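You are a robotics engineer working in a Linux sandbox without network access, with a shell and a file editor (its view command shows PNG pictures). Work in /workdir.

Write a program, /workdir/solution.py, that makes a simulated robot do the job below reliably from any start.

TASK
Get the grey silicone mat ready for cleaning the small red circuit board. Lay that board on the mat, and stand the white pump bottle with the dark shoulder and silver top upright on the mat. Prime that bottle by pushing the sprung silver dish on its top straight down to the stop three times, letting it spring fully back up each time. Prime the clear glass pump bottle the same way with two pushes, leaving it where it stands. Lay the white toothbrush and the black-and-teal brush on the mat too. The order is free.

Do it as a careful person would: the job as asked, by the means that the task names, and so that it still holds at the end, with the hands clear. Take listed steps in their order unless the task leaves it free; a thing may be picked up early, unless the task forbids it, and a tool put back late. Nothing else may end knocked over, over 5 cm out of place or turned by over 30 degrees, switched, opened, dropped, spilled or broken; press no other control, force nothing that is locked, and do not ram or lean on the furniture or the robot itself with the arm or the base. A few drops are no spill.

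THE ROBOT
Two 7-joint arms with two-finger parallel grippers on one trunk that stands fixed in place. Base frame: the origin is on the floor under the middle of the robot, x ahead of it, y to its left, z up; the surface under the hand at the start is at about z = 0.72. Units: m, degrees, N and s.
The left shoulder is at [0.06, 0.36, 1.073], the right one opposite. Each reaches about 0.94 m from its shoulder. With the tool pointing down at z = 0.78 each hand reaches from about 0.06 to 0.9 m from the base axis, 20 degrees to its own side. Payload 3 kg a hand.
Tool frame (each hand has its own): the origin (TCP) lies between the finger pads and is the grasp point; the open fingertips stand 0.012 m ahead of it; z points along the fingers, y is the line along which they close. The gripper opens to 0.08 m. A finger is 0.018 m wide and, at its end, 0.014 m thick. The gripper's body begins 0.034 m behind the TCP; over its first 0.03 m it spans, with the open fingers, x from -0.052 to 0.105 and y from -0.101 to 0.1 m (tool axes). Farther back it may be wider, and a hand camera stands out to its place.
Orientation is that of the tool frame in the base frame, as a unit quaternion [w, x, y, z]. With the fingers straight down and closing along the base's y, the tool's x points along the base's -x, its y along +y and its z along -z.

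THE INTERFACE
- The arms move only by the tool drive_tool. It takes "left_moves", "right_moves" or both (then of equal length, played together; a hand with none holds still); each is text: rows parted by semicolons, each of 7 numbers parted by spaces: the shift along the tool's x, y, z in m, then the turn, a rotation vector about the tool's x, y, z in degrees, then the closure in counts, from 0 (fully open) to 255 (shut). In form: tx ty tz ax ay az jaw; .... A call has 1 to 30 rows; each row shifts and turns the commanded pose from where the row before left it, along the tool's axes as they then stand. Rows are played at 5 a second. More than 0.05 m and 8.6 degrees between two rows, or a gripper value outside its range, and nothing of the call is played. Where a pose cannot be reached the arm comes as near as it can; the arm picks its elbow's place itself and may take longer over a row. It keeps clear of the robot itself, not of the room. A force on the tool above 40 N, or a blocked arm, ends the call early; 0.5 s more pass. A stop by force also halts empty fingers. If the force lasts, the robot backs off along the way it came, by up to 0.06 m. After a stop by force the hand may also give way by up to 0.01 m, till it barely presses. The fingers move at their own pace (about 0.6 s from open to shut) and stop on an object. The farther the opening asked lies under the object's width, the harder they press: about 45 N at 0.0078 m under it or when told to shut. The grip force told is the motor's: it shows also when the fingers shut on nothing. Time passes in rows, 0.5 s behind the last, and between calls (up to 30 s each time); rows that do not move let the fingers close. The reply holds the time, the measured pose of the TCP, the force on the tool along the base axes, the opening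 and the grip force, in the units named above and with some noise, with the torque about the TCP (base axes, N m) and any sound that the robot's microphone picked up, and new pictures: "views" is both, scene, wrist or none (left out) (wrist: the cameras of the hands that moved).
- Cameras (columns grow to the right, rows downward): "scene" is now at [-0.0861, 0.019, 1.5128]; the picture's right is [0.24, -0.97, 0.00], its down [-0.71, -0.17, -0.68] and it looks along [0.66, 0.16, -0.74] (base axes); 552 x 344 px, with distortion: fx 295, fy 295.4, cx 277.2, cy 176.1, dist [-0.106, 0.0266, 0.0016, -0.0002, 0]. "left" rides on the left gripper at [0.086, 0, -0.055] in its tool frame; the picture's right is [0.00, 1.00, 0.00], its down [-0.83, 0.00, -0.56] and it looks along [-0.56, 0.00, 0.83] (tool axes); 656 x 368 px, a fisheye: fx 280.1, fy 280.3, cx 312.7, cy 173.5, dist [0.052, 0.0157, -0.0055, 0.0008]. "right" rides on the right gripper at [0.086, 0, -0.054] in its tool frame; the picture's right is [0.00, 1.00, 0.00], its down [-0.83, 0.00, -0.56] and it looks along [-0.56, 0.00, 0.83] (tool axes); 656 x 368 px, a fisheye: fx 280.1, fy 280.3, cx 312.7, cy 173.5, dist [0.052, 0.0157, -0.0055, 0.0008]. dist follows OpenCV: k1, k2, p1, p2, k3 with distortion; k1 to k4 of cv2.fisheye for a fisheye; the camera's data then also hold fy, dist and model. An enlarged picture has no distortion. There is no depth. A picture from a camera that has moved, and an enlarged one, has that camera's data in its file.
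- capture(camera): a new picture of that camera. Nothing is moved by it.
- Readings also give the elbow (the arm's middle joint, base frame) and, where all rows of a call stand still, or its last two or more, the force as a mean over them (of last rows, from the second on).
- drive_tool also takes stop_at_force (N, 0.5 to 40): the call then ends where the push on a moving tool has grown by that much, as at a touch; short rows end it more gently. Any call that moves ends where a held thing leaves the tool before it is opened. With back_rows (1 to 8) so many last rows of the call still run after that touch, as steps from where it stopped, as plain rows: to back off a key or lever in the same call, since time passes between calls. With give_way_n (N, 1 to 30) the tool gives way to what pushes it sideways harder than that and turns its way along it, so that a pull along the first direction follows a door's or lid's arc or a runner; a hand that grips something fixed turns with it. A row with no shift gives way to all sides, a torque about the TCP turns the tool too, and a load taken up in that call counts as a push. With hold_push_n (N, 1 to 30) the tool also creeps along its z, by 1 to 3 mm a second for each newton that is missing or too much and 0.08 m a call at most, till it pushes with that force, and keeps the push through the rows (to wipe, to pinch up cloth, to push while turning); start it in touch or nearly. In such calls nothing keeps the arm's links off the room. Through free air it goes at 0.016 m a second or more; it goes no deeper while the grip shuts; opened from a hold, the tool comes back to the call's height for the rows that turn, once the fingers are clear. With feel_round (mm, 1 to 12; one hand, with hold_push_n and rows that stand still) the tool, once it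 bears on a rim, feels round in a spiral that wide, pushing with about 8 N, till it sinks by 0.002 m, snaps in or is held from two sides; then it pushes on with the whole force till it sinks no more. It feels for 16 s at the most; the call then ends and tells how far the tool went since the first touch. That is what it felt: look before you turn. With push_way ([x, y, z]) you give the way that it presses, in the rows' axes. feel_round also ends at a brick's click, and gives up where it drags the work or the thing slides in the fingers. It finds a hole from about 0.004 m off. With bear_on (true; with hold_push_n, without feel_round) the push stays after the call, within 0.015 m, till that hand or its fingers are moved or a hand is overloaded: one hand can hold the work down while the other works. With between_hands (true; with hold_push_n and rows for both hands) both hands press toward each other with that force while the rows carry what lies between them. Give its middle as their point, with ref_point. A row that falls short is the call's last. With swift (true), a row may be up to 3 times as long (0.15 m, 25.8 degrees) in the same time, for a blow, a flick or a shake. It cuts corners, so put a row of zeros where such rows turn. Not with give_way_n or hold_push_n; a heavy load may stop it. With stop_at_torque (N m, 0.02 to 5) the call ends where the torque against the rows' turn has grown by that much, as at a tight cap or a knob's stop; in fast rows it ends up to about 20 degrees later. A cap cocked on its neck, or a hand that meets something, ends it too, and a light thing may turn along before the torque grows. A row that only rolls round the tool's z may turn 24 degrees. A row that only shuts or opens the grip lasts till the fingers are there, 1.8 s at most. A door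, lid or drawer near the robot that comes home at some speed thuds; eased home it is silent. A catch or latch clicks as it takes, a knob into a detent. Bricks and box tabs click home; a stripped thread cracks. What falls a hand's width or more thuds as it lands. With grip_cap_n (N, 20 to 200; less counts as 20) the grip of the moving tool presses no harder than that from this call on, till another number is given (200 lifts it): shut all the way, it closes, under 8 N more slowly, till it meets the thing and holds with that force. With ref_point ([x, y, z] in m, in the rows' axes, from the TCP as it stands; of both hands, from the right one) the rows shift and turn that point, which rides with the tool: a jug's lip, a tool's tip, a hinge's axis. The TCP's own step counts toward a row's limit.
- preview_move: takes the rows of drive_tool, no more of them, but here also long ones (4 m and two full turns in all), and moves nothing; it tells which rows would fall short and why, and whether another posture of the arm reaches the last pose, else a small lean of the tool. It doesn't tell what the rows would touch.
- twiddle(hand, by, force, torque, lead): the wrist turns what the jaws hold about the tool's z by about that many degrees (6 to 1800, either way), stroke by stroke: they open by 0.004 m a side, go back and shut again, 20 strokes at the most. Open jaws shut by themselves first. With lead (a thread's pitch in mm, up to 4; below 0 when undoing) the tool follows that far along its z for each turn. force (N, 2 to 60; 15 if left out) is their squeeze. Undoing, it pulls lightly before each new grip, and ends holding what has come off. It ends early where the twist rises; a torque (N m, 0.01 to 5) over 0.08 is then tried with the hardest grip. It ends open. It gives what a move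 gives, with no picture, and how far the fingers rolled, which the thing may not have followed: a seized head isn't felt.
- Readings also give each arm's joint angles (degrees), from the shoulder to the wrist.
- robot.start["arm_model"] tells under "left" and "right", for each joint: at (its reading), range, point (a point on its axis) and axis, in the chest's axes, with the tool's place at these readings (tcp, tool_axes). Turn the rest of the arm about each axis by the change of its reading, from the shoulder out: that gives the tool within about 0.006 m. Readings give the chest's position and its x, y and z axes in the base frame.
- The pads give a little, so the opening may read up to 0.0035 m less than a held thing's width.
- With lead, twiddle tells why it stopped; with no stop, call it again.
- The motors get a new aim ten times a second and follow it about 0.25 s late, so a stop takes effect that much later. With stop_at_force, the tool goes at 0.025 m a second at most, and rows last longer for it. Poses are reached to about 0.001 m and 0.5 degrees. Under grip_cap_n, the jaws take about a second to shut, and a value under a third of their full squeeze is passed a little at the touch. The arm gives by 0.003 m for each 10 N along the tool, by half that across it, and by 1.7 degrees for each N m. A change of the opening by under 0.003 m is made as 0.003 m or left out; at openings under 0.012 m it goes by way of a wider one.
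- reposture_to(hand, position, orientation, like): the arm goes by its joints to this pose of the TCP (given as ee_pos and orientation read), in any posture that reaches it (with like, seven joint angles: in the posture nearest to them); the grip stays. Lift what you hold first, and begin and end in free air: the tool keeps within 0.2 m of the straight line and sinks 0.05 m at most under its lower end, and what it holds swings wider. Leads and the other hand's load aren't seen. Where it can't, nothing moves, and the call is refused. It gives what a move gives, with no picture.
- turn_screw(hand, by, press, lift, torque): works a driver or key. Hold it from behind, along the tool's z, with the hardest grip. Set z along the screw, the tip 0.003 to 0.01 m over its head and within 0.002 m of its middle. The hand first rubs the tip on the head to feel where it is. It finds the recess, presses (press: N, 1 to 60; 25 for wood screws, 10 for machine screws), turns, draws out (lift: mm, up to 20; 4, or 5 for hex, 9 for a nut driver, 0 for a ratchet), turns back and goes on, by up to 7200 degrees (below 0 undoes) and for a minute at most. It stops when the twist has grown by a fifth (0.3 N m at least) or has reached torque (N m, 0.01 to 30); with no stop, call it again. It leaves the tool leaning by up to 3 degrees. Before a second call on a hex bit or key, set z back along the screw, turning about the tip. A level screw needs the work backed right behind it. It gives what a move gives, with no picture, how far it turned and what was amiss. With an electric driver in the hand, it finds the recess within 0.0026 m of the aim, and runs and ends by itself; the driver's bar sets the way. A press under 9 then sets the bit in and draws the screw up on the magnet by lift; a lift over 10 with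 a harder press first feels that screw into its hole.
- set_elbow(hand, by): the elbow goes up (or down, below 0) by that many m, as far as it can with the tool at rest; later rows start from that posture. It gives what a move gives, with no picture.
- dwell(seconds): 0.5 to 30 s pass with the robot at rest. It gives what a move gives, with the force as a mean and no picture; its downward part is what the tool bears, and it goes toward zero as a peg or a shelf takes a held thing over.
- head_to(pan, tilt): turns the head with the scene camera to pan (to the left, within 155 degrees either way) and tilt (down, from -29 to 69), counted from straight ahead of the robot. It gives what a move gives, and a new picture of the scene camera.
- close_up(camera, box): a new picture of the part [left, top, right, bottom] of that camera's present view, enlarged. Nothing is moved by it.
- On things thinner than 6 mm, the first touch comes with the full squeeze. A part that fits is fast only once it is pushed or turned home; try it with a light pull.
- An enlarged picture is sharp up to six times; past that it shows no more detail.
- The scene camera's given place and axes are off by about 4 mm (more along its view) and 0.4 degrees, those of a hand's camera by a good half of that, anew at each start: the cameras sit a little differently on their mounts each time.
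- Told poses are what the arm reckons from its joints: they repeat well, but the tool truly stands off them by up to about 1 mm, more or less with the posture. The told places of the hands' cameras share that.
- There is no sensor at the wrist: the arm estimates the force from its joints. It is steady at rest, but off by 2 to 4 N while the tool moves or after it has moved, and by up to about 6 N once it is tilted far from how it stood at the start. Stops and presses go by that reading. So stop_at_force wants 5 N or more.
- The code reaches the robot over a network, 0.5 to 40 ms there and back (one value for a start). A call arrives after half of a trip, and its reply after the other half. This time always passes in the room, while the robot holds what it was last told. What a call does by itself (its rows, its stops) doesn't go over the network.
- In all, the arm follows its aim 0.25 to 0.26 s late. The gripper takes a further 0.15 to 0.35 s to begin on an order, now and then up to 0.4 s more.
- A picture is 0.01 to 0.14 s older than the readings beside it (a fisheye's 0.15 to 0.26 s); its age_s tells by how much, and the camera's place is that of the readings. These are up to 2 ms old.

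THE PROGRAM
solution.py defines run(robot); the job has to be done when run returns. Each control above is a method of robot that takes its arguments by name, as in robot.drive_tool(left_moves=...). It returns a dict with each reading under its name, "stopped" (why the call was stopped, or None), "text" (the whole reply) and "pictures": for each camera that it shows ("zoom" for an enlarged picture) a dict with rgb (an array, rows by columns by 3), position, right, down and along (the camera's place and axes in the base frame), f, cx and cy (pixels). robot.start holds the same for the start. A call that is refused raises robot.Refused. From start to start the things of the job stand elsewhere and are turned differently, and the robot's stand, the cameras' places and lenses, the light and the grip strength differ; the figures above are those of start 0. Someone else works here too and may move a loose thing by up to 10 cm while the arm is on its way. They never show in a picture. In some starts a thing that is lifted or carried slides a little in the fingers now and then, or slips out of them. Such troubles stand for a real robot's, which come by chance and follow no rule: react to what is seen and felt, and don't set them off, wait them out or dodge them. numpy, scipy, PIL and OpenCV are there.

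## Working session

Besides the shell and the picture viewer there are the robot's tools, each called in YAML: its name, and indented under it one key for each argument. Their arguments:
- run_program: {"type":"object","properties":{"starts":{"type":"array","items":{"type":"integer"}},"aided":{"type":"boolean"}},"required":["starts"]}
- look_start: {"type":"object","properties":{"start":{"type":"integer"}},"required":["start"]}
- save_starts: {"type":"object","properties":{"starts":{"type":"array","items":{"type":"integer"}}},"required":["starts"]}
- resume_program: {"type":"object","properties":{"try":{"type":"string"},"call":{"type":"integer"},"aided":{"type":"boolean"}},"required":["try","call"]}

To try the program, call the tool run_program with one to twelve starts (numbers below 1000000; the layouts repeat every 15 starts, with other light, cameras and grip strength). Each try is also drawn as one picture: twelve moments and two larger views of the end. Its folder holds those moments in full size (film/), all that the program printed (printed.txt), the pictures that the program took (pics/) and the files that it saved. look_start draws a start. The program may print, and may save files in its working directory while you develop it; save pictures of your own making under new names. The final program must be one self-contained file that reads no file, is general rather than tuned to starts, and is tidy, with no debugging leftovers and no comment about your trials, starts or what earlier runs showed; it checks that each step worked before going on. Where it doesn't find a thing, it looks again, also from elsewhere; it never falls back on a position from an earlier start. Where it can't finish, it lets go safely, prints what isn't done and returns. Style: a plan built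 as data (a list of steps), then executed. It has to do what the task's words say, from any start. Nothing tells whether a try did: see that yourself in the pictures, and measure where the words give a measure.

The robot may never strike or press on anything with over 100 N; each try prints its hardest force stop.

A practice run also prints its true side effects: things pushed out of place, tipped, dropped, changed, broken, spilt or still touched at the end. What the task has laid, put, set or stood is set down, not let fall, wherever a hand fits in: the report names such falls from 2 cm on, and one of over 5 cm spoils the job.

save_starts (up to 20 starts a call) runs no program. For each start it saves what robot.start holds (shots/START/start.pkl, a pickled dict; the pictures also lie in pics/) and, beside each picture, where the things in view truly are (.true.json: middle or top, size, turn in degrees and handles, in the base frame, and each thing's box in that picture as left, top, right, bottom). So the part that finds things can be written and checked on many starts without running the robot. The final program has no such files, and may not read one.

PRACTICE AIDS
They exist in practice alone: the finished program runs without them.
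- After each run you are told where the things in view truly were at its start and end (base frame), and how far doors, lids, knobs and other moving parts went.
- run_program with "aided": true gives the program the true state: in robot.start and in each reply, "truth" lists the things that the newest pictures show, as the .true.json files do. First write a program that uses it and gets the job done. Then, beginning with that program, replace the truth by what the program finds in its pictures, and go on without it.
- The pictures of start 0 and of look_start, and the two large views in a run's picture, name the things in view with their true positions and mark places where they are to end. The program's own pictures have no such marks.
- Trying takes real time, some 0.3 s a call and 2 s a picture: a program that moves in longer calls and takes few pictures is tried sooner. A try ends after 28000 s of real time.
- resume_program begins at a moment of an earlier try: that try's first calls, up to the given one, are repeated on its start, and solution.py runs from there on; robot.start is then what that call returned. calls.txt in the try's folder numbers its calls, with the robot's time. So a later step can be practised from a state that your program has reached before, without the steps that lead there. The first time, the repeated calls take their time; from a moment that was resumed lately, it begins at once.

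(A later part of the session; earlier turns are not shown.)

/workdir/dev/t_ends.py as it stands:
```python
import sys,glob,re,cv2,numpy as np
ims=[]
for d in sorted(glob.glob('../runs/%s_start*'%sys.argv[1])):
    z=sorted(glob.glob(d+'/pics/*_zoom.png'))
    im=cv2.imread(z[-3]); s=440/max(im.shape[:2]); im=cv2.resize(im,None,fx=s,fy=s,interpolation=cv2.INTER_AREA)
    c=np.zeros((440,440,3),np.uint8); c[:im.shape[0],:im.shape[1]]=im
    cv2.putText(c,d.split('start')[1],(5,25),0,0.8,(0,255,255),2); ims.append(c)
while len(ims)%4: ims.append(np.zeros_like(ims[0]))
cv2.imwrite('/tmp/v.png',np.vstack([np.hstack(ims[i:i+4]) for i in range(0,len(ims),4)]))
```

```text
truly, at the end (base frame, m): charger board middle [0.404, -0.335, 0.731], turned 90.0 degrees; silicone work mat middle [0.451, -0.626, 0.722], turned -90.0 degrees; alcohol pump bottle middle [0.471, -0.323, 0.77], turned -164.0 degrees; pump bottle dish middle [0.471, -0.323, 0.838], slid to -0.0 (shut 0.0, open 0.006); glass dispenser dish middle [0.585, -0.385, 0.841], slid to -0.0 (shut 0.0, open 0.006); cleaning toothbrush middle [0.427, -0.433, 0.73], turned -135.0 degrees; detail brush middle [0.315, -0.366, 0.73], turned -60.0 degrees; video cable middle [0.412, -0.732, 1.161]; camera power lead middle [0.36, -0.777, 1.089]
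truly, parts that move: pump bottle dish slides from 0 (shut) to 6 (open) mm: -0 at the start, -0 to 6 on the way, -0 at the end; glass dispenser dish slides from 0 (shut) to 6 (open) mm: -0 at the start, -0 to 6 on the way, -0 at the end; focus knob turns from -180 (shut) to 180 (open) degrees: -0.3 at the start, -0.3 to -0.3 on the way, -0.3 at the end; microscope head arm turns from -35 (shut) to 35 (open) degrees: -0 at the start, -0 to -0 on the way, -0 at the end; head lock knob turns from 0 (shut) to 180 (open) degrees: 0 at the start, 0 to 0 on the way, 0 at the end; microscope boom link turns from -18 (shut) to 4 (open) degrees: -0 at the start, -0 to -0 on the way, -0 at the end; video microscope slides from -20 (shut) to 20 (open) mm: -0 at the start, -0 to -0 on the way, -0 at the end; air up key slides from 0 (shut) to 2 (open) mm: -0 at the start, -0 to -0 on the way, -0 at the end
Now: push the dish of the glass pump bottle 2 time(s) with the right hand.
Now: put the black-and-teal brush at (0.31, -0.37) with the left hand.
Now: put the red circuit board at (0.40, -0.34) with the left hand.
Now: put the white toothbrush at (0.42, -0.44) with the right hand.
Now: put the white pump bottle at (0.34, -0.33) with the left hand.
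Planning anew: there is no room for the white pump bottle at its goal.
Now: put the white pump bottle at (0.46, -0.33) with the right hand.
Now: push the dish of the white pump bottle 3 time(s) with the right hand.
The mat is ready.

start 415: the program ran to its end; ended at 367 s after 159 calls; force stops 0; side effects: none; picture: runs/026_start415/film.png
truly, at the start (base frame, m): charger board middle [0.575, 0.093, 0.728], turned 51.0 degrees; silicone work mat middle [0.651, -0.426, 0.722], turned -90.0 degrees; alcohol pump bottle middle [0.756, 0.144, 0.766], turned -11.0 degrees; pump bottle dish middle [0.756, 0.144, 0.835], slid to -0.0 (shut 0.0, open 0.006); glass dispenser dish middle [0.785, -0.185, 0.841], slid to -0.0 (shut 0.0, open 0.006); cleaning toothbrush middle [0.519, 0.267, 0.727], turned 161.0 degrees; detail brush middle [0.617, 0.41, 0.727], turned -46.0 degrees; focus knob middle [0.638, -0.511, 0.993], turned to -0.3 degrees (shut -180.0, open 180.0); video microscope middle [0.521, -0.534, 1.011], slid to -0.0 (shut -0.02, open 0.02); microscope head arm middle [0.673, -0.486, 0.951], turned to -0.0 degrees (shut -35.0, open 35.0); ring light lead middle [0.591, -0.494, 0.902]; zoom ring middle [0.513, -0.529, 0.943], turned to 0.0 degrees (shut 0.0, open 120.0); video cable middle [0.612, -0.532, 1.161]; head lock knob middle [0.7, -0.517, 0.994], turned to 0.0 degrees (shut 0.0, open 180.0); microscope boom link middle [0.776, -0.437, 0.95], turned to -0.0 degrees (shut -18.0, open 4.0); camera power lead middle [0.56, -0.577, 1.089]
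truly, at the end (base frame, m): charger board middle [0.595, -0.229, 0.731], turned 45.0 degrees; silicone work mat middle [0.651, -0.426, 0.722], turned -90.0 degrees; alcohol pump bottle middle [0.542, -0.186, 0.77], turned -10.0 degrees; pump bottle dish middle [0.542, -0.186, 0.838], slid to -0.0 (shut 0.0, open 0.006); glass dispenser dish middle [0.785, -0.184, 0.841], slid to -0.0 (shut 0.0, open 0.006); cleaning toothbrush middle [0.485, -0.225, 0.73], turned 89.0 degrees; detail brush middle [0.57, -0.126, 0.73], turned -15.0 degrees; video cable middle [0.612, -0.532, 1.161]; camera power lead middle [0.56, -0.577, 1.089]; video microscope middle [0.521, -0.534, 1.011], slid to -0.0 (shut -0.02, open 0.02); zoom ring middle [0.513, -0.529, 0.943], turned to 0.0 degrees (shut 0.0, open 120.0)
truly, parts that move: pump bottle dish slides from 0 (shut) to 6 (open) mm: -0 at the start, -0 to 6 on the way, -0 at the end; glass dispenser dish slides from 0 (shut) to 6 (open) mm: -0 at the start, -0 to 6 on the way, -0 at the end; focus knob turns from -180 (shut) to 180 (open) degrees: -0.3 at the start, -0.3 to -0.3 on the way, -0.3 at the end; video microscope slides from -20 (shut) to 20 (open) mm: -0 at the start, -0 to -0 on the way, -0 at the end; microscope head arm turns from -35 (shut) to 35 (open) degrees: -0 at the start, -0 to -0 on the way, -0 at the end; zoom ring turns from 0 (shut) to 120 (open) degrees: 0 at the start, 0 to 0 on the way, 0 at the end; head lock knob turns from 0 (shut) to 180 (open) degrees: 0 at the start, 0 to 0 on the way, 0 at the end; microscope boom link turns from -18 (shut) to 4 (open) degrees: -0 at the start, -0 to -0 on the way, -0 at the end
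Now: push the dish of the glass pump bottle 2 time(s) with the right hand.
Now: put the red circuit board at (0.59, -0.23) with the right hand.
Now: put the white toothbrush at (0.48, -0.23) with the left hand.
Now: put the black-and-teal brush at (0.60, -0.15) with the left hand.
Planning anew: the fingers didn't close on the black-and-teal brush.
Now: put the black-and-teal brush at (0.57, -0.13) with the left hand.
Now: put the white pump bottle at (0.54, -0.19) with the left hand.
Now: push the dish of the white pump bottle 3 time(s) with the left hand.
The mat is ready.

start 416: the program ran to its end; ended at 325 s after 142 calls; force stops 0; side effects: none; picture: runs/026_start416/film.png
truly, at the start (base frame, m): charger board middle [0.526, 0.033, 0.728], turned 170.0 degrees; silicone work mat middle [0.651, -0.426, 0.722], turned -90.0 degrees; alcohol pump bottle middle [0.748, 0.143, 0.766], turned 170.0 degrees; pump bottle dish middle [0.748, 0.143, 0.835], slid to -0.0 (shut 0.0, open 0.006); glass dispenser dish middle [0.785, -0.185, 0.841], slid to -0.0 (shut 0.0, open 0.006); cleaning toothbrush middle [0.545, 0.277, 0.727], turned -88.0 degrees; detail brush middle [0.642, 0.331, 0.727], turned 161.0 degrees; pump bottle pump cap middle [0.748, 0.143, 0.811], turned 170.0 degrees; focus knob middle [0.638, -0.511, 0.993], turned to -0.3 degrees (shut -180.0, open 180.0); microscope head arm middle [0.673, -0.486, 0.951], turned to -0.0 degrees (shut -35.0, open 35.0); video cable middle [0.611, -0.532, 1.161]; microscope boom link middle [0.775, -0.437, 0.95], turned to -0.0 degrees (shut -18.0, open 4.0); microscope boom middle [0.861, -0.272, 0.92], turned to 0.0 degrees (shut -4.0, open 18.0); head lock knob middle [0.7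, -0.517, 0.994], turned to 0.0 degrees (shut 0.0, open 180.0); glass dispenser pump cap middle [0.785, -0.185, 0.817], turned -110.0 degrees; video microscope middle [0.521, -0.534, 1.011], slid to -0.0 (shut -0.02, open 0.02)
truly, at the end (base frame, m): charger board middle [0.592, -0.215, 0.731], turned 178.0 degrees; silicone work mat middle [0.651, -0.426, 0.722], turned -90.0 degrees; alcohol pump bottle middle [0.621, -0.137, 0.77], turned 170.0 degrees; pump bottle dish middle [0.621, -0.137, 0.838], slid to -0.0 (shut 0.0, open 0.006); glass dispenser dish middle [0.785, -0.185, 0.841], slid to -0.0 (shut 0.0, open 0.006); cleaning toothbrush middle [0.477, -0.303, 0.73], turned -91.0 degrees; detail brush middle [0.5, -0.155, 0.73], turned 119.0 degrees; video cable middle [0.611, -0.532, 1.161]; camera power lead middle [0.559, -0.577, 1.089]; video microscope middle [0.521, -0.534, 1.011], slid to -0.0 (shut -0.02, open 0.02); zoom ring middle [0.513, -0.529, 0.943], turned to 0.0 degrees (shut 0.0, open 120.0)
truly, parts that move: pump bottle dish slides from 0 (shut) to 6 (open) mm: -0 at the start, -0 to 6 on the way, -0 at the end; glass dispenser dish slides from 0 (shut) to 6 (open) mm: -0 at the start, -0 to 6 on the way, -0 at the end; focus knob turns from -180 (shut) to 180 (open) degrees: -0.3 at the start, -0.3 to -0.3 on the way, -0.3 at the end; microscope head arm turns from -35 (shut) to 35 (open) degrees: -0 at the start, -0 to -0 on the way, -0 at the end; microscope boom link turns from -18 (shut) to 4 (open) degrees: -0 at the start, -0 to -0 on the way, -0 at the end; microscope boom turns from -4 (shut) to 18 (open) degrees: 0 at the start, 0 to 0 on the way, 0 at the end; head lock knob turns from 0 (shut) to 180 (open) degrees: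 0 at the start, 0 to 0 on the way, 0 at the end; video microscope slides from -20 (shut) to 20 (open) mm: -0 at the start, -0 to -0 on the way, -0 at the end
Now: push the dish of the glass pump bottle 2 time(s) with the right hand.
Now: put the red circuit board at (0.59, -0.21) with the right hand.
Now: put the white toothbrush at (0.48, -0.30) with the left hand.
Now: put the white pump bottle at (0.62, -0.14) with the left hand.
Now: put the black-and-teal brush at (0.50, -0.15) with the left hand.
Now: push the dish of the white pump bottle 3 time(s) with the left hand.
The mat is ready.
```

```bash
cd /workdir/dev; python3 t_ends.py 026; cp /tmp/v.png /tmp/ends026.png
```

```text
(no output)
```

View /tmp/ends026.png

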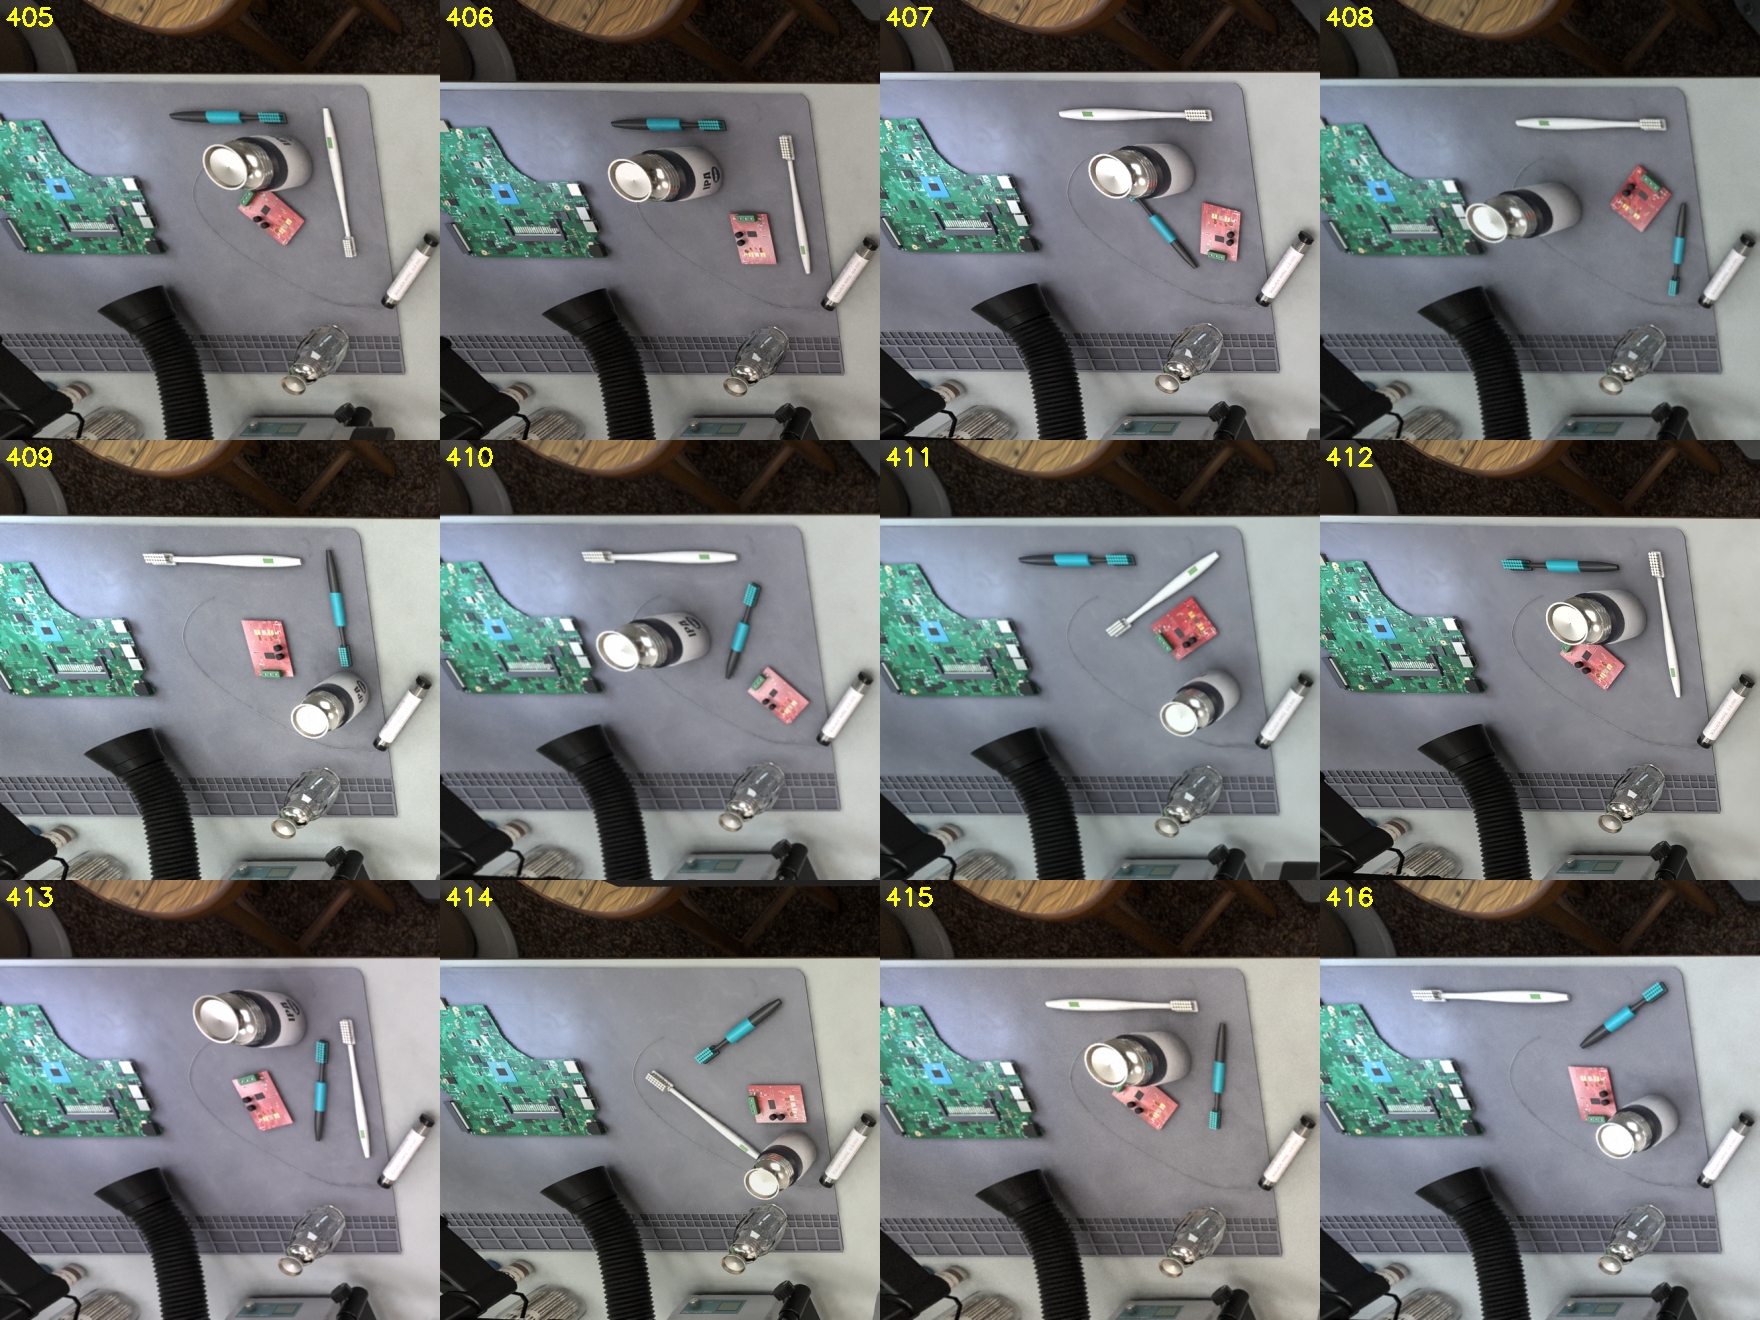

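run_program:
  starts: [417,418,419,422,425,429,432,437]

```text
start 417: the program ran to its end; ended at 343 s after 152 calls; force stops 0; side effects: none; picture: runs/027_start417/film.png
truly, at the start (base frame, m): charger board middle [0.279, -0.107, 0.728], turned -101.0 degrees; silicone work mat middle [0.451, -0.526, 0.722], turned -90.0 degrees; alcohol pump bottle middle [0.502, -0.03, 0.766], turned -57.0 degrees; pump bottle dish middle [0.502, -0.03, 0.835], slid to -0.0 (shut 0.0, open 0.006); glass dispenser dish middle [0.585, -0.285, 0.841], slid to -0.0 (shut 0.0, open 0.006); cleaning toothbrush middle [0.361, 0.123, 0.727], turned 78.0 degrees; detail brush middle [0.292, 0.062, 0.727], turned -110.0 degrees; video cable middle [0.412, -0.632, 1.161]; focus knob middle [0.438, -0.611, 0.993], turned to -0.3 degrees (shut -180.0, open 180.0); video microscope middle [0.321, -0.634, 1.011], slid to -0.0 (shut -0.02, open 0.02); microscope head arm middle [0.473, -0.586, 0.951], turned to -0.0 degrees (shut -35.0, open 35.0); head lock knob middle [0.5, -0.617, 0.994], turned to 0.0 degrees (shut 0.0, open 180.0); camera power lead middle [0.36, -0.677, 1.089]; ring light lead middle [0.391, -0.594, 0.902]; microscope boom link middle [0.576, -0.537, 0.95], turned to -0.0 degrees (shut -18.0, open 4.0); zoom ring middle [0.313, -0.629, 0.943], turned to 0.0 degrees (shut 0.0, open 120.0)
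truly, at the end (base frame, m): charger board middle [0.303, -0.276, 0.731], turned -90.0 degrees; silicone work mat middle [0.451, -0.526, 0.722], turned -90.0 degrees; alcohol pump bottle middle [0.432, -0.238, 0.77], turned -58.0 degrees; pump bottle dish middle [0.432, -0.238, 0.838], slid to -0.0 (shut 0.0, open 0.006); glass dispenser dish middle [0.585, -0.285, 0.841], slid to -0.0 (shut 0.0, open 0.006); cleaning toothbrush middle [0.464, -0.286, 0.73], turned 60.0 degrees; detail brush middle [0.372, -0.257, 0.73], turned -60.0 degrees; video cable middle [0.412, -0.632, 1.161]; camera power lead middle [0.36, -0.677, 1.089]; video microscope middle [0.321, -0.634, 1.011], slid to -0.0 (shut -0.02, open 0.02); focus knob middle [0.438, -0.611, 0.993], turned to -0.3 degrees (shut -180.0, open 180.0); head lock knob middle [0.5, -0.617, 0.994], turned to 0.0 degrees (shut 0.0, open 180.0); microscope head arm middle [0.473, -0.586, 0.951], turned to -0.0 degrees (shut -35.0, open 35.0)
truly, parts that move: pump bottle dish slides from 0 (shut) to 6 (open) mm: -0 at the start, -0 to 6 on the way, -0 at the end; glass dispenser dish slides from 0 (shut) to 6 (open) mm: -0 at the start, -0 to 6 on the way, -0 at the end; focus knob turns from -180 (shut) to 180 (open) degrees: -0.3 at the start, -0.3 to -0.3 on the way, -0.3 at the end; video microscope slides from -20 (shut) to 20 (open) mm: -0 at the start, -0 to -0 on the way, -0 at the end; microscope head arm turns from -35 (shut) to 35 (open) degrees: -0 at the start, -0 to -0 on the way, -0 at the end; head lock knob turns from 0 (shut) to 180 (open) degrees: 0 at the start, 0 to 0 on the way, 0 at the end; microscope boom link turns from -18 (shut) to 4 (open) degrees: -0 at the start, -0 to -0 on the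 way, -0 at the end; zoom ring turns from 0 (shut) to 120 (open) degrees: 0 at the start, 0 to 0 on the way, 0 at the end
Now: push the dish of the glass pump bottle 2 time(s) with the right hand.
Now: put the red circuit board at (0.30, -0.28) with the left hand.
Now: put the black-and-teal brush at (0.37, -0.26) with the left hand.
Now: put the white toothbrush at (0.46, -0.29) with the left hand.
Now: put the white pump bottle at (0.43, -0.24) with the left hand.
Now: push the dish of the white pump bottle 3 time(s) with the left hand.
The mat is ready.

start 418: the program ran to its end; ended at 375 s after 159 calls; force stops 0; side effects: none; picture: runs/027_start418/film.png
truly, at the start (base frame, m): charger board middle [0.676, 0.079, 0.728], turned 136.0 degrees; silicone work mat middle [0.651, -0.426, 0.722], turned -90.0 degrees; alcohol pump bottle middle [0.768, 0.167, 0.766], turned -11.0 degrees; pump bottle dish middle [0.768, 0.167, 0.835], slid to -0.0 (shut 0.0, open 0.006); glass dispenser dish middle [0.785, -0.185, 0.841], slid to -0.0 (shut 0.0, open 0.006); cleaning toothbrush middle [0.53, 0.231, 0.727], turned -76.0 degrees; detail brush middle [0.595, 0.385, 0.727], turned -173.0 degrees; focus knob middle [0.638, -0.511, 0.993], turned to -0.3 degrees (shut -180.0, open 180.0); microscope head arm middle [0.673, -0.486, 0.951], turned to -0.0 degrees (shut -35.0, open 35.0); video microscope middle [0.521, -0.534, 1.011], slid to -0.0 (shut -0.02, open 0.02); ring light lead middle [0.59, -0.494, 0.902]; video cable middle [0.611, -0.532, 1.161]; microscope boom link middle [0.775, -0.437, 0.95], turned to -0.0 degrees (shut -18.0, open 4.0); head lock knob middle [0.7, -0.517, 0.994], turned to 0.0 degrees (shut 0.0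, open 180.0); zoom ring middle [0.513, -0.529, 0.943], turned to 0.0 degrees (shut 0.0, open 120.0); camera power lead middle [0.559, -0.577, 1.089]
truly, at the end (base frame, m): charger board middle [0.664, -0.139, 0.731], turned 104.0 degrees; silicone work mat middle [0.651, -0.426, 0.722], turned -90.0 degrees; alcohol pump bottle middle [0.576, -0.232, 0.77], turned -42.0 degrees; pump bottle dish middle [0.576, -0.232, 0.838], slid to -0.0 (shut 0.0, open 0.006); glass dispenser dish middle [0.785, -0.185, 0.841], slid to -0.0 (shut 0.0, open 0.006); cleaning toothbrush middle [0.478, -0.252, 0.73], turned -90.0 degrees; detail brush middle [0.579, -0.161, 0.73], turned 149.0 degrees; video cable middle [0.611, -0.532, 1.161]; camera power lead middle [0.559, -0.577, 1.089]; video microscope middle [0.521, -0.534, 1.011], slid to -0.0 (shut -0.02, open 0.02); zoom ring middle [0.513, -0.529, 0.943], turned to 0.0 degrees (shut 0.0, open 120.0)
truly, parts that move: pump bottle dish slides from 0 (shut) to 6 (open) mm: -0 at the start, -0 to 6 on the way, -0 at the end; glass dispenser dish slides from 0 (shut) to 6 (open) mm: -0 at the start, -0 to 6 on the way, -0 at the end; focus knob turns from -180 (shut) to 180 (open) degrees: -0.3 at the start, -0.3 to -0.3 on the way, -0.3 at the end; microscope head arm turns from -35 (shut) to 35 (open) degrees: -0 at the start, -0 to -0 on the way, -0 at the end; video microscope slides from -20 (shut) to 20 (open) mm: -0 at the start, -0 to -0 on the way, -0 at the end; microscope boom link turns from -18 (shut) to 4 (open) degrees: -0 at the start, -0 to -0 on the way, -0 at the end; head lock knob turns from 0 (shut) to 180 (open) degrees: 0 at the start, 0 to 0 on the way, 0 at the end; zoom ring turns from 0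 (shut) to 120 (open) degrees: 0 at the start, 0 to 0 on the way, 0 at the end
Now: push the dish of the glass pump bottle 2 time(s) with the right hand.
Now: put the white toothbrush at (0.48, -0.25) with the left hand.
Now: put the black-and-teal brush at (0.58, -0.16) with the left hand.
Now: put the white pump bottle at (0.58, -0.23) with the left hand.
Now: put the red circuit board at (0.64, -0.12) with the left hand.
Planning anew: the fingers didn't close on the red circuit board.
Now: put the red circuit board at (0.67, -0.14) with the left hand.
Now: push the dish of the white pump bottle 3 time(s) with the right hand.
The mat is ready.

start 419: the program ran to its end; ended at 347 s after 146 calls; force stops 0; side effects: none; picture: runs/027_start419/film.png
truly, at the start (base frame, m): charger board middle [0.546, 0.036, 0.728], turned 54.0 degrees; silicone work mat middle [0.651, -0.426, 0.722], turned -90.0 degrees; alcohol pump bottle middle [0.705, 0.111, 0.766], turned -142.0 degrees; pump bottle dish middle [0.705, 0.111, 0.835], slid to -0.0 (shut 0.0, open 0.006); glass dispenser dish middle [0.785, -0.185, 0.841], slid to -0.0 (shut 0.0, open 0.006); cleaning toothbrush middle [0.538, 0.26, 0.727], turned -101.0 degrees; detail brush middle [0.534, 0.125, 0.727], turned -170.0 degrees; pump bottle pump cap middle [0.705, 0.111, 0.811], turned -142.0 degrees; video microscope middle [0.521, -0.534, 1.011], slid to -0.0 (shut -0.02, open 0.02); video cable middle [0.612, -0.532, 1.161]; focus knob middle [0.638, -0.511, 0.993], turned to -0.3 degrees (shut -180.0, open 180.0); zoom ring middle [0.513, -0.529, 0.943], turned to 0.0 degrees (shut 0.0, open 120.0); ring light lead middle [0.591, -0.494, 0.902]; microscope head arm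 middle [0.673, -0.486, 0.951], turned to -0.0 degrees (shut -35.0, open 35.0); camera power lead middle [0.56, -0.577, 1.089]; head lock knob middle [0.7, -0.517, 0.994], turned to 0.0 degrees (shut 0.0, open 180.0)
truly, at the end (base frame, m): charger board middle [0.593, -0.221, 0.731], turned 45.0 degrees; silicone work mat middle [0.651, -0.426, 0.722], turned -90.0 degrees; alcohol pump bottle middle [0.534, -0.179, 0.77], turned -142.0 degrees; pump bottle dish middle [0.534, -0.179, 0.838], slid to -0.0 (shut 0.0, open 0.006); glass dispenser dish middle [0.785, -0.184, 0.841], slid to -0.0 (shut 0.0, open 0.006); cleaning toothbrush middle [0.484, -0.258, 0.73], turned -91.0 degrees; detail brush middle [0.54, -0.119, 0.73], turned 179.0 degrees; video cable middle [0.612, -0.532, 1.161]; camera power lead middle [0.56, -0.577, 1.089]; video microscope middle [0.521, -0.534, 1.011], slid to -0.0 (shut -0.02, open 0.02); zoom ring middle [0.513, -0.529, 0.943], turned to 0.0 degrees (shut 0.0, open 120.0)
truly, parts that move: pump bottle dish slides from 0 (shut) to 6 (open) mm: -0 at the start, -0 to 6 on the way, -0 at the end; glass dispenser dish slides from 0 (shut) to 6 (open) mm: -0 at the start, -0 to 6 on the way, -0 at the end; video microscope slides from -20 (shut) to 20 (open) mm: -0 at the start, -0 to -0 on the way, -0 at the end; focus knob turns from -180 (shut) to 180 (open) degrees: -0.3 at the start, -0.3 to -0.3 on the way, -0.3 at the end; zoom ring turns from 0 (shut) to 120 (open) degrees: 0 at the start, 0 to 0 on the way, 0 at the end; microscope head arm turns from -35 (shut) to 35 (open) degrees: -0 at the start, -0 to -0 on the way, -0 at the end; head lock knob turns from 0 (shut) to 180 (open) degrees: 0 at the start, 0 to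 0 on the way, 0 at the end; microscope boom turns from -4 (shut) to 18 (open) degrees: 0 at the start, 0 to 0 on the way, 0 at the end
Now: push the dish of the glass pump bottle 2 time(s) with the right hand.
Now: put the red circuit board at (0.59, -0.22) with the right hand.
Now: put the white toothbrush at (0.48, -0.26) with the left hand.
Now: put the black-and-teal brush at (0.55, -0.12) with the right hand.
Now: put the white pump bottle at (0.53, -0.18) with the left hand.
Now: push the dish of the white pump bottle 3 time(s) with the left hand.
The mat is ready.

start 422: the program ran to its end; ended at 354 s after 145 calls; force stops 0; side effects: none; picture: runs/027_start422/film.png
truly, at the start (base frame, m): charger board middle [0.471, -0.075, 0.728], turned 166.0 degrees; silicone work mat middle [0.601, -0.476, 0.722], turned -90.0 degrees; alcohol pump bottle middle [0.709, 0.028, 0.766], turned 16.0 degrees; pump bottle dish middle [0.709, 0.028, 0.835], slid to -0.0 (shut 0.0, open 0.006); glass dispenser dish middle [0.735, -0.235, 0.841], slid to -0.0 (shut 0.0, open 0.006); cleaning toothbrush middle [0.434, 0.219, 0.727], turned 107.0 degrees; detail brush middle [0.556, 0.067, 0.727], turned -143.0 degrees; video cable middle [0.562, -0.582, 1.161]; focus knob middle [0.588, -0.561, 0.993], turned to -0.3 degrees (shut -180.0, open 180.0); video microscope middle [0.471, -0.584, 1.011], slid to -0.0 (shut -0.02, open 0.02); camera power lead middle [0.51, -0.627, 1.089]; microscope head arm middle [0.623, -0.536, 0.951], turned to -0.0 degrees (shut -35.0, open 35.0); head lock knob middle [0.65, -0.567, 0.994], turned to 0.0 degrees (shut 0.0, open 180.0); microscope boom link middle [0.726, -0.487, 0.95], turned to -0.0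 degrees (shut -18.0, open 4.0); ring light lead middle [0.541, -0.544, 0.902]; zoom ring middle [0.463, -0.579, 0.943], turned to 0.0 degrees (shut 0.0, open 120.0)
truly, at the end (base frame, m): charger board middle [0.596, -0.185, 0.731], turned 164.0 degrees; silicone work mat middle [0.601, -0.476, 0.722], turned -90.0 degrees; alcohol pump bottle middle [0.518, -0.228, 0.77], turned 16.0 degrees; pump bottle dish middle [0.518, -0.228, 0.838], slid to -0.0 (shut 0.0, open 0.006); glass dispenser dish middle [0.735, -0.234, 0.841], slid to -0.0 (shut 0.0, open 0.006); cleaning toothbrush middle [0.436, -0.251, 0.73], turned 89.0 degrees; detail brush middle [0.577, -0.295, 0.73], turned -135.0 degrees; video cable middle [0.562, -0.582, 1.161]; camera power lead middle [0.51, -0.627, 1.089]; video microscope middle [0.471, -0.584, 1.011], slid to -0.0 (shut -0.02, open 0.02); focus knob middle [0.588, -0.561, 0.993], turned to -0.3 degrees (shut -180.0, open 180.0); zoom ring middle [0.463, -0.579, 0.943], turned to 0.0 degrees (shut 0.0, open 120.0)
truly, parts that move: pump bottle dish slides from 0 (shut) to 6 (open) mm: -0 at the start, -0 to 6 on the way, -0 at the end; glass dispenser dish slides from 0 (shut) to 6 (open) mm: -0 at the start, -0 to 6 on the way, -0 at the end; focus knob turns from -180 (shut) to 180 (open) degrees: -0.3 at the start, -0.3 to -0.3 on the way, -0.3 at the end; video microscope slides from -20 (shut) to 20 (open) mm: -0 at the start, -0 to -0 on the way, -0 at the end; microscope head arm turns from -35 (shut) to 35 (open) degrees: -0 at the start, -0 to -0 on the way, -0 at the end; head lock knob turns from 0 (shut) to 180 (open) degrees: 0 at the start, 0 to 0 on the way, 0 at the end; microscope boom link turns from -18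 (shut) to 4 (open) degrees: -0 at the start, -0 to -0 on the way, -0 at the end; zoom ring turns from 0 (shut) to 120 (open) degrees: 0 at the start, 0 to 0 on the way, 0 at the end
Now: push the dish of the glass pump bottle 2 time(s) with the right hand.
Now: put the white toothbrush at (0.44, -0.26) with the left hand.
Now: put the black-and-teal brush at (0.57, -0.30) with the right hand.
Now: put the white pump bottle at (0.52, -0.24) with the left hand.
Now: put the red circuit board at (0.60, -0.19) with the right hand.
Now: push the dish of the white pump bottle 3 time(s) with the right hand.
The mat is ready.

start 425: the program ran to its end; ended at 393 s after 169 calls; force stops 0; side effects: none; picture: runs/027_start425/film.png
truly, at the start (base frame, m): charger board middle [0.514, -0.08, 0.728], turned 95.0 degrees; silicone work mat middle [0.601, -0.476, 0.722], turned -90.0 degrees; alcohol pump bottle middle [0.696, 0.111, 0.766], turned -81.0 degrees; pump bottle dish middle [0.696, 0.111, 0.835], slid to -0.0 (shut 0.0, open 0.006); glass dispenser dish middle [0.735, -0.235, 0.841], slid to -0.0 (shut 0.0, open 0.006); cleaning toothbrush middle [0.413, 0.254, 0.727], turned -105.0 degrees; detail brush middle [0.554, 0.263, 0.727], turned 151.0 degrees; air hose middle [0.902, 0.199, 0.986]; microscope head arm middle [0.623, -0.536, 0.951], turned to -0.0 degrees (shut -35.0, open 35.0); pump bottle pump cap middle [0.696, 0.111, 0.811], turned -81.0 degrees; microscope boom link middle [0.725, -0.487, 0.95], turned to -0.0 degrees (shut -18.0, open 4.0); focus knob middle [0.588, -0.561, 0.993], turned to -0.3 degrees (shut -180.0, open 180.0); microscope boom middle [0.811, -0.322, 0.92], turned to 0.0 degrees (shut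 -4.0, open 18.0); glass dispenser pump cap middle [0.735, -0.235, 0.817], turned -110.0 degrees; ring light lead middle [0.54, -0.544, 0.902]; head lock knob middle [0.65, -0.567, 0.994], turned to 0.0 degrees (shut 0.0, open 180.0)
truly, at the end (base frame, m): charger board middle [0.61, -0.192, 0.731], turned -14.0 degrees; silicone work mat middle [0.601, -0.476, 0.722], turned -90.0 degrees; alcohol pump bottle middle [0.459, -0.229, 0.77], turned -112.0 degrees; pump bottle dish middle [0.459, -0.229, 0.838], slid to -0.0 (shut 0.0, open 0.006); glass dispenser dish middle [0.735, -0.235, 0.841], slid to -0.0 (shut 0.0, open 0.006); cleaning toothbrush middle [0.515, -0.275, 0.73], turned -166.0 degrees; detail brush middle [0.495, -0.193, 0.73], turned 149.0 degrees; video cable middle [0.561, -0.582, 1.161]; camera power lead middle [0.509, -0.627, 1.089]; video microscope middle [0.471, -0.584, 1.011], slid to -0.0 (shut -0.02, open 0.02); focus knob middle [0.588, -0.561, 0.993], turned to -0.3 degrees (shut -180.0, open 180.0); zoom ring middle [0.463, -0.579, 0.943], turned to 0.0 degrees (shut 0.0, open 120.0)
truly, parts that move: pump bottle dish slides from 0 (shut) to 6 (open) mm: -0 at the start, -0 to 6 on the way, -0 at the end; glass dispenser dish slides from 0 (shut) to 6 (open) mm: -0 at the start, -0 to 6 on the way, -0 at the end; microscope head arm turns from -35 (shut) to 35 (open) degrees: -0 at the start, -0 to -0 on the way, -0 at the end; microscope boom link turns from -18 (shut) to 4 (open) degrees: -0 at the start, -0 to -0 on the way, -0 at the end; focus knob turns from -180 (shut) to 180 (open) degrees: -0.3 at the start, -0.3 to -0.3 on the way, -0.3 at the end; microscope boom turns from -4 (shut) to 18 (open) degrees: 0 at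 the start, 0 to 0 on the way, 0 at the end; head lock knob turns from 0 (shut) to 180 (open) degrees: 0 at the start, 0 to 0 on the way, 0 at the end; video microscope slides from -20 (shut) to 20 (open) mm: -0 at the start, -0 to -0 on the way, -0 at the end
Now: push the dish of the glass pump bottle 2 time(s) with the right hand.
Now: put the white toothbrush at (0.52, -0.28) with the right hand.
Now: put the black-and-teal brush at (0.50, -0.20) with the left hand.
Now: put the white pump bottle at (0.46, -0.23) with the left hand.
Now: put the red circuit board at (0.62, -0.19) with the right hand.
Planning anew: there is no room for the red circuit board at its goal.
Now: put the red circuit board at (0.61, -0.19) with the right hand.
Now: push the dish of the white pump bottle 3 time(s) with the left hand.
The mat is ready.

start 429: the program ran to its end; ended at 341 s after 148 calls; force stops 0; side effects: none; picture: runs/027_start429/film.png
truly, at the start (base frame, m): charger board middle [0.381, 0.03, 0.728], turned 87.0 degrees; silicone work mat middle [0.451, -0.626, 0.722], turned -90.0 degrees; alcohol pump bottle middle [0.564, -0.124, 0.766], turned -164.0 degrees; pump bottle dish middle [0.564, -0.124, 0.835], slid to -0.0 (shut 0.0, open 0.006); glass dispenser dish middle [0.585, -0.385, 0.841], slid to -0.0 (shut 0.0, open 0.006); cleaning toothbrush middle [0.477, 0.039, 0.727], turned -64.0 degrees; detail brush middle [0.275, -0.042, 0.727], turned -80.0 degrees; air hose middle [0.752, 0.049, 0.986]; pump bottle pump cap middle [0.564, -0.124, 0.811], turned -164.0 degrees; hot air handpiece middle [0.925, 0.022, 1.008], turned -90.0 degrees; mini supply knob middle [0.854, 0.151, 0.902], turned to 0.0 degrees (shut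 0.0, open 270.0); voltage knob middle [0.746, 0.153, 0.8], turned to 0.0 degrees (shut 0.0, open 270.0); air up key middle [0.777, -0.018, 0.789], slid to -0.0 (shut 0.0, open 0.002); medium heat key middle [0.777, 0.033, 0.786], slid to -0.0 (shut 0.0, open 0.002); high heat key middle [0.777, 0.011, 0.786], slid to -0.0 (shut 0.0, open 0.002); low heat key middle [0.777, 0.055, 0.786], slid to -0.0 (shut 0.0, open 0.002)
truly, at the end (base frame, m): charger board middle [0.412, -0.328, 0.731], turned 90.0 degrees; silicone work mat middle [0.451, -0.626, 0.722], turned -90.0 degrees; alcohol pump bottle middle [0.473, -0.32, 0.77], turned -164.0 degrees; pump bottle dish middle [0.473, -0.32, 0.838], slid to -0.0 (shut 0.0, open 0.006); glass dispenser dish middle [0.585, -0.385, 0.841], slid to -0.0 (shut 0.0, open 0.006); cleaning toothbrush middle [0.433, -0.428, 0.73], turned -135.0 degrees; detail brush middle [0.323, -0.36, 0.73], turned -61.0 degrees; video cable middle [0.412, -0.732, 1.161]; camera power lead middle [0.36, -0.777, 1.089]
truly, parts that move: pump bottle dish slides from 0 (shut) to 6 (open) mm: -0 at the start, -0 to 6 on the way, -0 at the end; glass dispenser dish slides from 0 (shut) to 6 (open) mm: -0 at the start, -0 to 6 on the way, -0 at the end; mini supply knob turns from 0 (shut) to 270 (open) degrees: 0 at the start, 0 to 0 on the way, 0 at the end; voltage knob turns from 0 (shut) to 270 (open) degrees: 0 at the start, 0 to 0 on the way, 0 at the end; air up key slides from 0 (shut) to 2 (open) mm: -0 at the start, -0 to -0 on the way, -0 at the end; medium heat key slides from 0 (shut) to 2 (open) mm: -0 at the start, -0 to -0 on the way, -0 at the end; high heat key slides from 0 (shut) to 2 (open) mm: -0 at the start,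 -0 to -0 on the way, -0 at the end; low heat key slides from 0 (shut) to 2 (open) mm: -0 at the start, -0 to -0 on the way, -0 at the end
Now: push the dish of the glass pump bottle 2 time(s) with the right hand.
Now: put the black-and-teal brush at (0.32, -0.36) with the left hand.
Now: put the red circuit board at (0.41, -0.33) with the left hand.
Now: put the white toothbrush at (0.43, -0.43) with the right hand.
Now: put the white pump bottle at (0.47, -0.33) with the right hand.
Planning anew: there is no room for the white pump bottle at its goal.
Now: put the white pump bottle at (0.47, -0.32) with the right hand.
Now: push the dish of the white pump bottle 3 time(s) with the right hand.
The mat is ready.

start 432: the program ran to its end; ended at 388 s after 159 calls; force stops 0; side effects: none; picture: runs/027_start432/film.png
truly, at the start (base frame, m): charger board middle [0.279, -0.107, 0.728], turned -101.0 degrees; silicone work mat middle [0.451, -0.526, 0.722], turned -90.0 degrees; alcohol pump bottle middle [0.502, -0.03, 0.766], turned -57.0 degrees; pump bottle dish middle [0.502, -0.03, 0.835], slid to -0.0 (shut 0.0, open 0.006); glass dispenser dish middle [0.585, -0.285, 0.841], slid to -0.0 (shut 0.0, open 0.006); cleaning toothbrush middle [0.361, 0.123, 0.727], turned 78.0 degrees; detail brush middle [0.292, 0.062, 0.727], turned -110.0 degrees; pump bottle pump cap middle [0.502, -0.03, 0.811], turned -57.0 degrees; microscope head arm middle [0.473, -0.586, 0.951], turned to -0.0 degrees (shut -35.0, open 35.0); focus knob middle [0.438, -0.611, 0.993], turned to -0.3 degrees (shut -180.0, open 180.0); microscope boom link middle [0.576, -0.537, 0.95], turned to -0.0 degrees (shut -18.0, open 4.0); head lock knob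 middle [0.5, -0.617, 0.994], turned to 0.0 degrees (shut 0.0, open 180.0); ring light lead middle [0.391, -0.594, 0.902]; video cable middle [0.412, -0.632, 1.161]; microscope boom middle [0.661, -0.372, 0.92], turned to 0.0 degrees (shut -4.0, open 18.0); video microscope middle [0.321, -0.634, 1.011], slid to -0.0 (shut -0.02, open 0.02)
truly, at the end (base frame, m): charger board middle [0.435, -0.25, 0.731], turned -166.0 degrees; silicone work mat middle [0.451, -0.526, 0.722], turned -90.0 degrees; alcohol pump bottle middle [0.411, -0.331, 0.77], turned -57.0 degrees; pump bottle dish middle [0.411, -0.331, 0.838], slid to -0.0 (shut 0.0, open 0.006); glass dispenser dish middle [0.585, -0.285, 0.841], slid to -0.0 (shut 0.0, open 0.006); cleaning toothbrush middle [0.362, -0.292, 0.73], turned 89.0 degrees; detail brush middle [0.312, -0.272, 0.73], turned -105.0 degrees; video cable middle [0.412, -0.632, 1.161]; camera power lead middle [0.36, -0.677, 1.089]; video microscope middle [0.321, -0.634, 1.011], slid to -0.0 (shut -0.02, open 0.02); focus knob middle [0.438, -0.611, 0.993], turned to -0.3 degrees (shut -180.0, open 180.0); head lock knob middle [0.5, -0.617, 0.994], turned to 0.0 degrees (shut 0.0, open 180.0); microscope head arm middle [0.473, -0.586, 0.951], turned to -0.0 degrees (shut -35.0, open 35.0)
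truly, parts that move: pump bottle dish slides from 0 (shut) to 6 (open) mm: -0 at the start, -0 to 6 on the way, -0 at the end; glass dispenser dish slides from 0 (shut) to 6 (open) mm: -0 at the start, -0 to 6 on the way, -0 at the end; microscope head arm turns from -35 (shut) to 35 (open) degrees: -0 at the start, -0 to -0 on the way, -0 at the end; focus knob turns from -180 (shut) to 180 (open) degrees: -0.3 at the start, -0.3 to -0.3 on the way, -0.3 at the end; microscope boom link turns from -18 (shut) to 4 (open) degrees: -0 at the start, -0 to -0 on the way, -0 at the end; head lock knob turns from 0 (shut) to 180 (open) degrees: 0 at the start, 0 to 0 on the way, 0 at the end; microscope boom turns from -4 (shut) to 18 (open) degrees: 0 at the start, 0 to 0 on the way, 0 at the end; video microscope slides from -20 (shut) to 20 (open) mm: -0 at the start, -0 to -0 on the way, -0 at the end
Now: push the dish of the glass pump bottle 2 time(s) with the right hand.
Now: put the red circuit board at (0.41, -0.26) with the left hand.
Planning anew: the fingers didn't get down beside the red circuit board.
Now: put the red circuit board at (0.43, -0.25) with the right hand.
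Now: put the black-and-teal brush at (0.31, -0.27) with the left hand.
Now: put the white toothbrush at (0.36, -0.29) with the left hand.
Now: put the white pump bottle at (0.41, -0.33) with the left hand.
Now: push the dish of the white pump bottle 3 time(s) with the left hand.
The mat is ready.

start 437: the program ran to its end; ended at 378 s after 161 calls; force stops 0; side effects: none; picture: runs/027_start437/film.png
truly, at the start (base frame, m): charger board middle [0.471, -0.075, 0.728], turned 166.0 degrees; silicone work mat middle [0.601, -0.476, 0.722], turned -90.0 degrees; alcohol pump bottle middle [0.709, 0.028, 0.766], turned 16.0 degrees; pump bottle dish middle [0.709, 0.028, 0.835], slid to -0.0 (shut 0.0, open 0.006); glass dispenser dish middle [0.735, -0.235, 0.841], slid to -0.0 (shut 0.0, open 0.006); cleaning toothbrush middle [0.434, 0.219, 0.727], turned 107.0 degrees; detail brush middle [0.556, 0.067, 0.727], turned -143.0 degrees; video microscope middle [0.471, -0.584, 1.011], slid to -0.0 (shut -0.02, open 0.02); focus knob middle [0.588, -0.561, 0.993], turned to -0.3 degrees (shut -180.0, open 180.0); zoom ring middle [0.463, -0.579, 0.943], turned to 0.0 degrees (shut 0.0, open 120.0); ring light lead middle [0.541, -0.544, 0.902]; microscope head arm middle [0.623, -0.536, 0.951], turned to -0.0 degrees (shut -35.0, open 35.0); video cable middle [0.562, -0.582, 1.161]; camera power lead middle [0.51, -0.627, 1.089]; microscope boom link middle [0.726, -0.487, 0.95], turned to -0.0 degrees (shut -18.0, open 4.0); pump bottle pump cap middle [0.709, 0.028, 0.811], turned 16.0 degrees
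truly, at the end (base frame, m): charger board middle [0.565, -0.178, 0.731], turned 166.0 degrees; silicone work mat middle [0.601, -0.476, 0.722], turned -90.0 degrees; alcohol pump bottle middle [0.487, -0.225, 0.77], turned 17.0 degrees; pump bottle dish middle [0.487, -0.225, 0.838], slid to -0.0 (shut 0.0, open 0.006); glass dispenser dish middle [0.735, -0.235, 0.841], slid to -0.0 (shut 0.0, open 0.006); cleaning toothbrush middle [0.425, -0.264, 0.73], turned 89.0 degrees; detail brush middle [0.554, -0.257, 0.73], turned -150.0 degrees; video cable middle [0.562, -0.582, 1.161]; camera power lead middle [0.51, -0.627, 1.089]; video microscope middle [0.471, -0.584, 1.011], slid to -0.0 (shut -0.02, open 0.02); focus knob middle [0.588, -0.561, 0.993], turned to -0.3 degrees (shut -180.0, open 180.0)
truly, parts that move: pump bottle dish slides from 0 (shut) to 6 (open) mm: -0 at the start, -0 to 6 on the way, -0 at the end; glass dispenser dish slides from 0 (shut) to 6 (open) mm: -0 at the start, -0 to 6 on the way, -0 at the end; video microscope slides from -20 (shut) to 20 (open) mm: -0 at the start, -0 to -0 on the way, -0 at the end; focus knob turns from -180 (shut) to 180 (open) degrees: -0.3 at the start, -0.3 to -0.3 on the way, -0.3 at the end; zoom ring turns from 0 (shut) to 120 (open) degrees: 0 at the start, 0 to 0 on the way, 0 at the end; microscope head arm turns from -35 (shut) to 35 (open) degrees: -0 at the start, -0 to -0 on the way, -0 at the end; microscope boom link turns from -18 (shut) to 4 (open) degrees: -0 at the start, -0 to -0 on the way, -0 at the end; microscope boom turns from -4 (shut) to 18 (open) degrees: 0 at the start, 0 to 0 on the way, 0 at the end
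Now: push the dish of the glass pump bottle 2 time(s) with the right hand.
Now: put the black-and-teal brush at (0.55, -0.25) with the right hand.
Now: put the white toothbrush at (0.42, -0.26) with the left hand.
Now: put the white pump bottle at (0.49, -0.22) with the left hand.
Now: put the red circuit board at (0.57, -0.17) with the left hand.
Now: push the dish of the white pump bottle 3 time(s) with the right hand.
The mat is ready.
```

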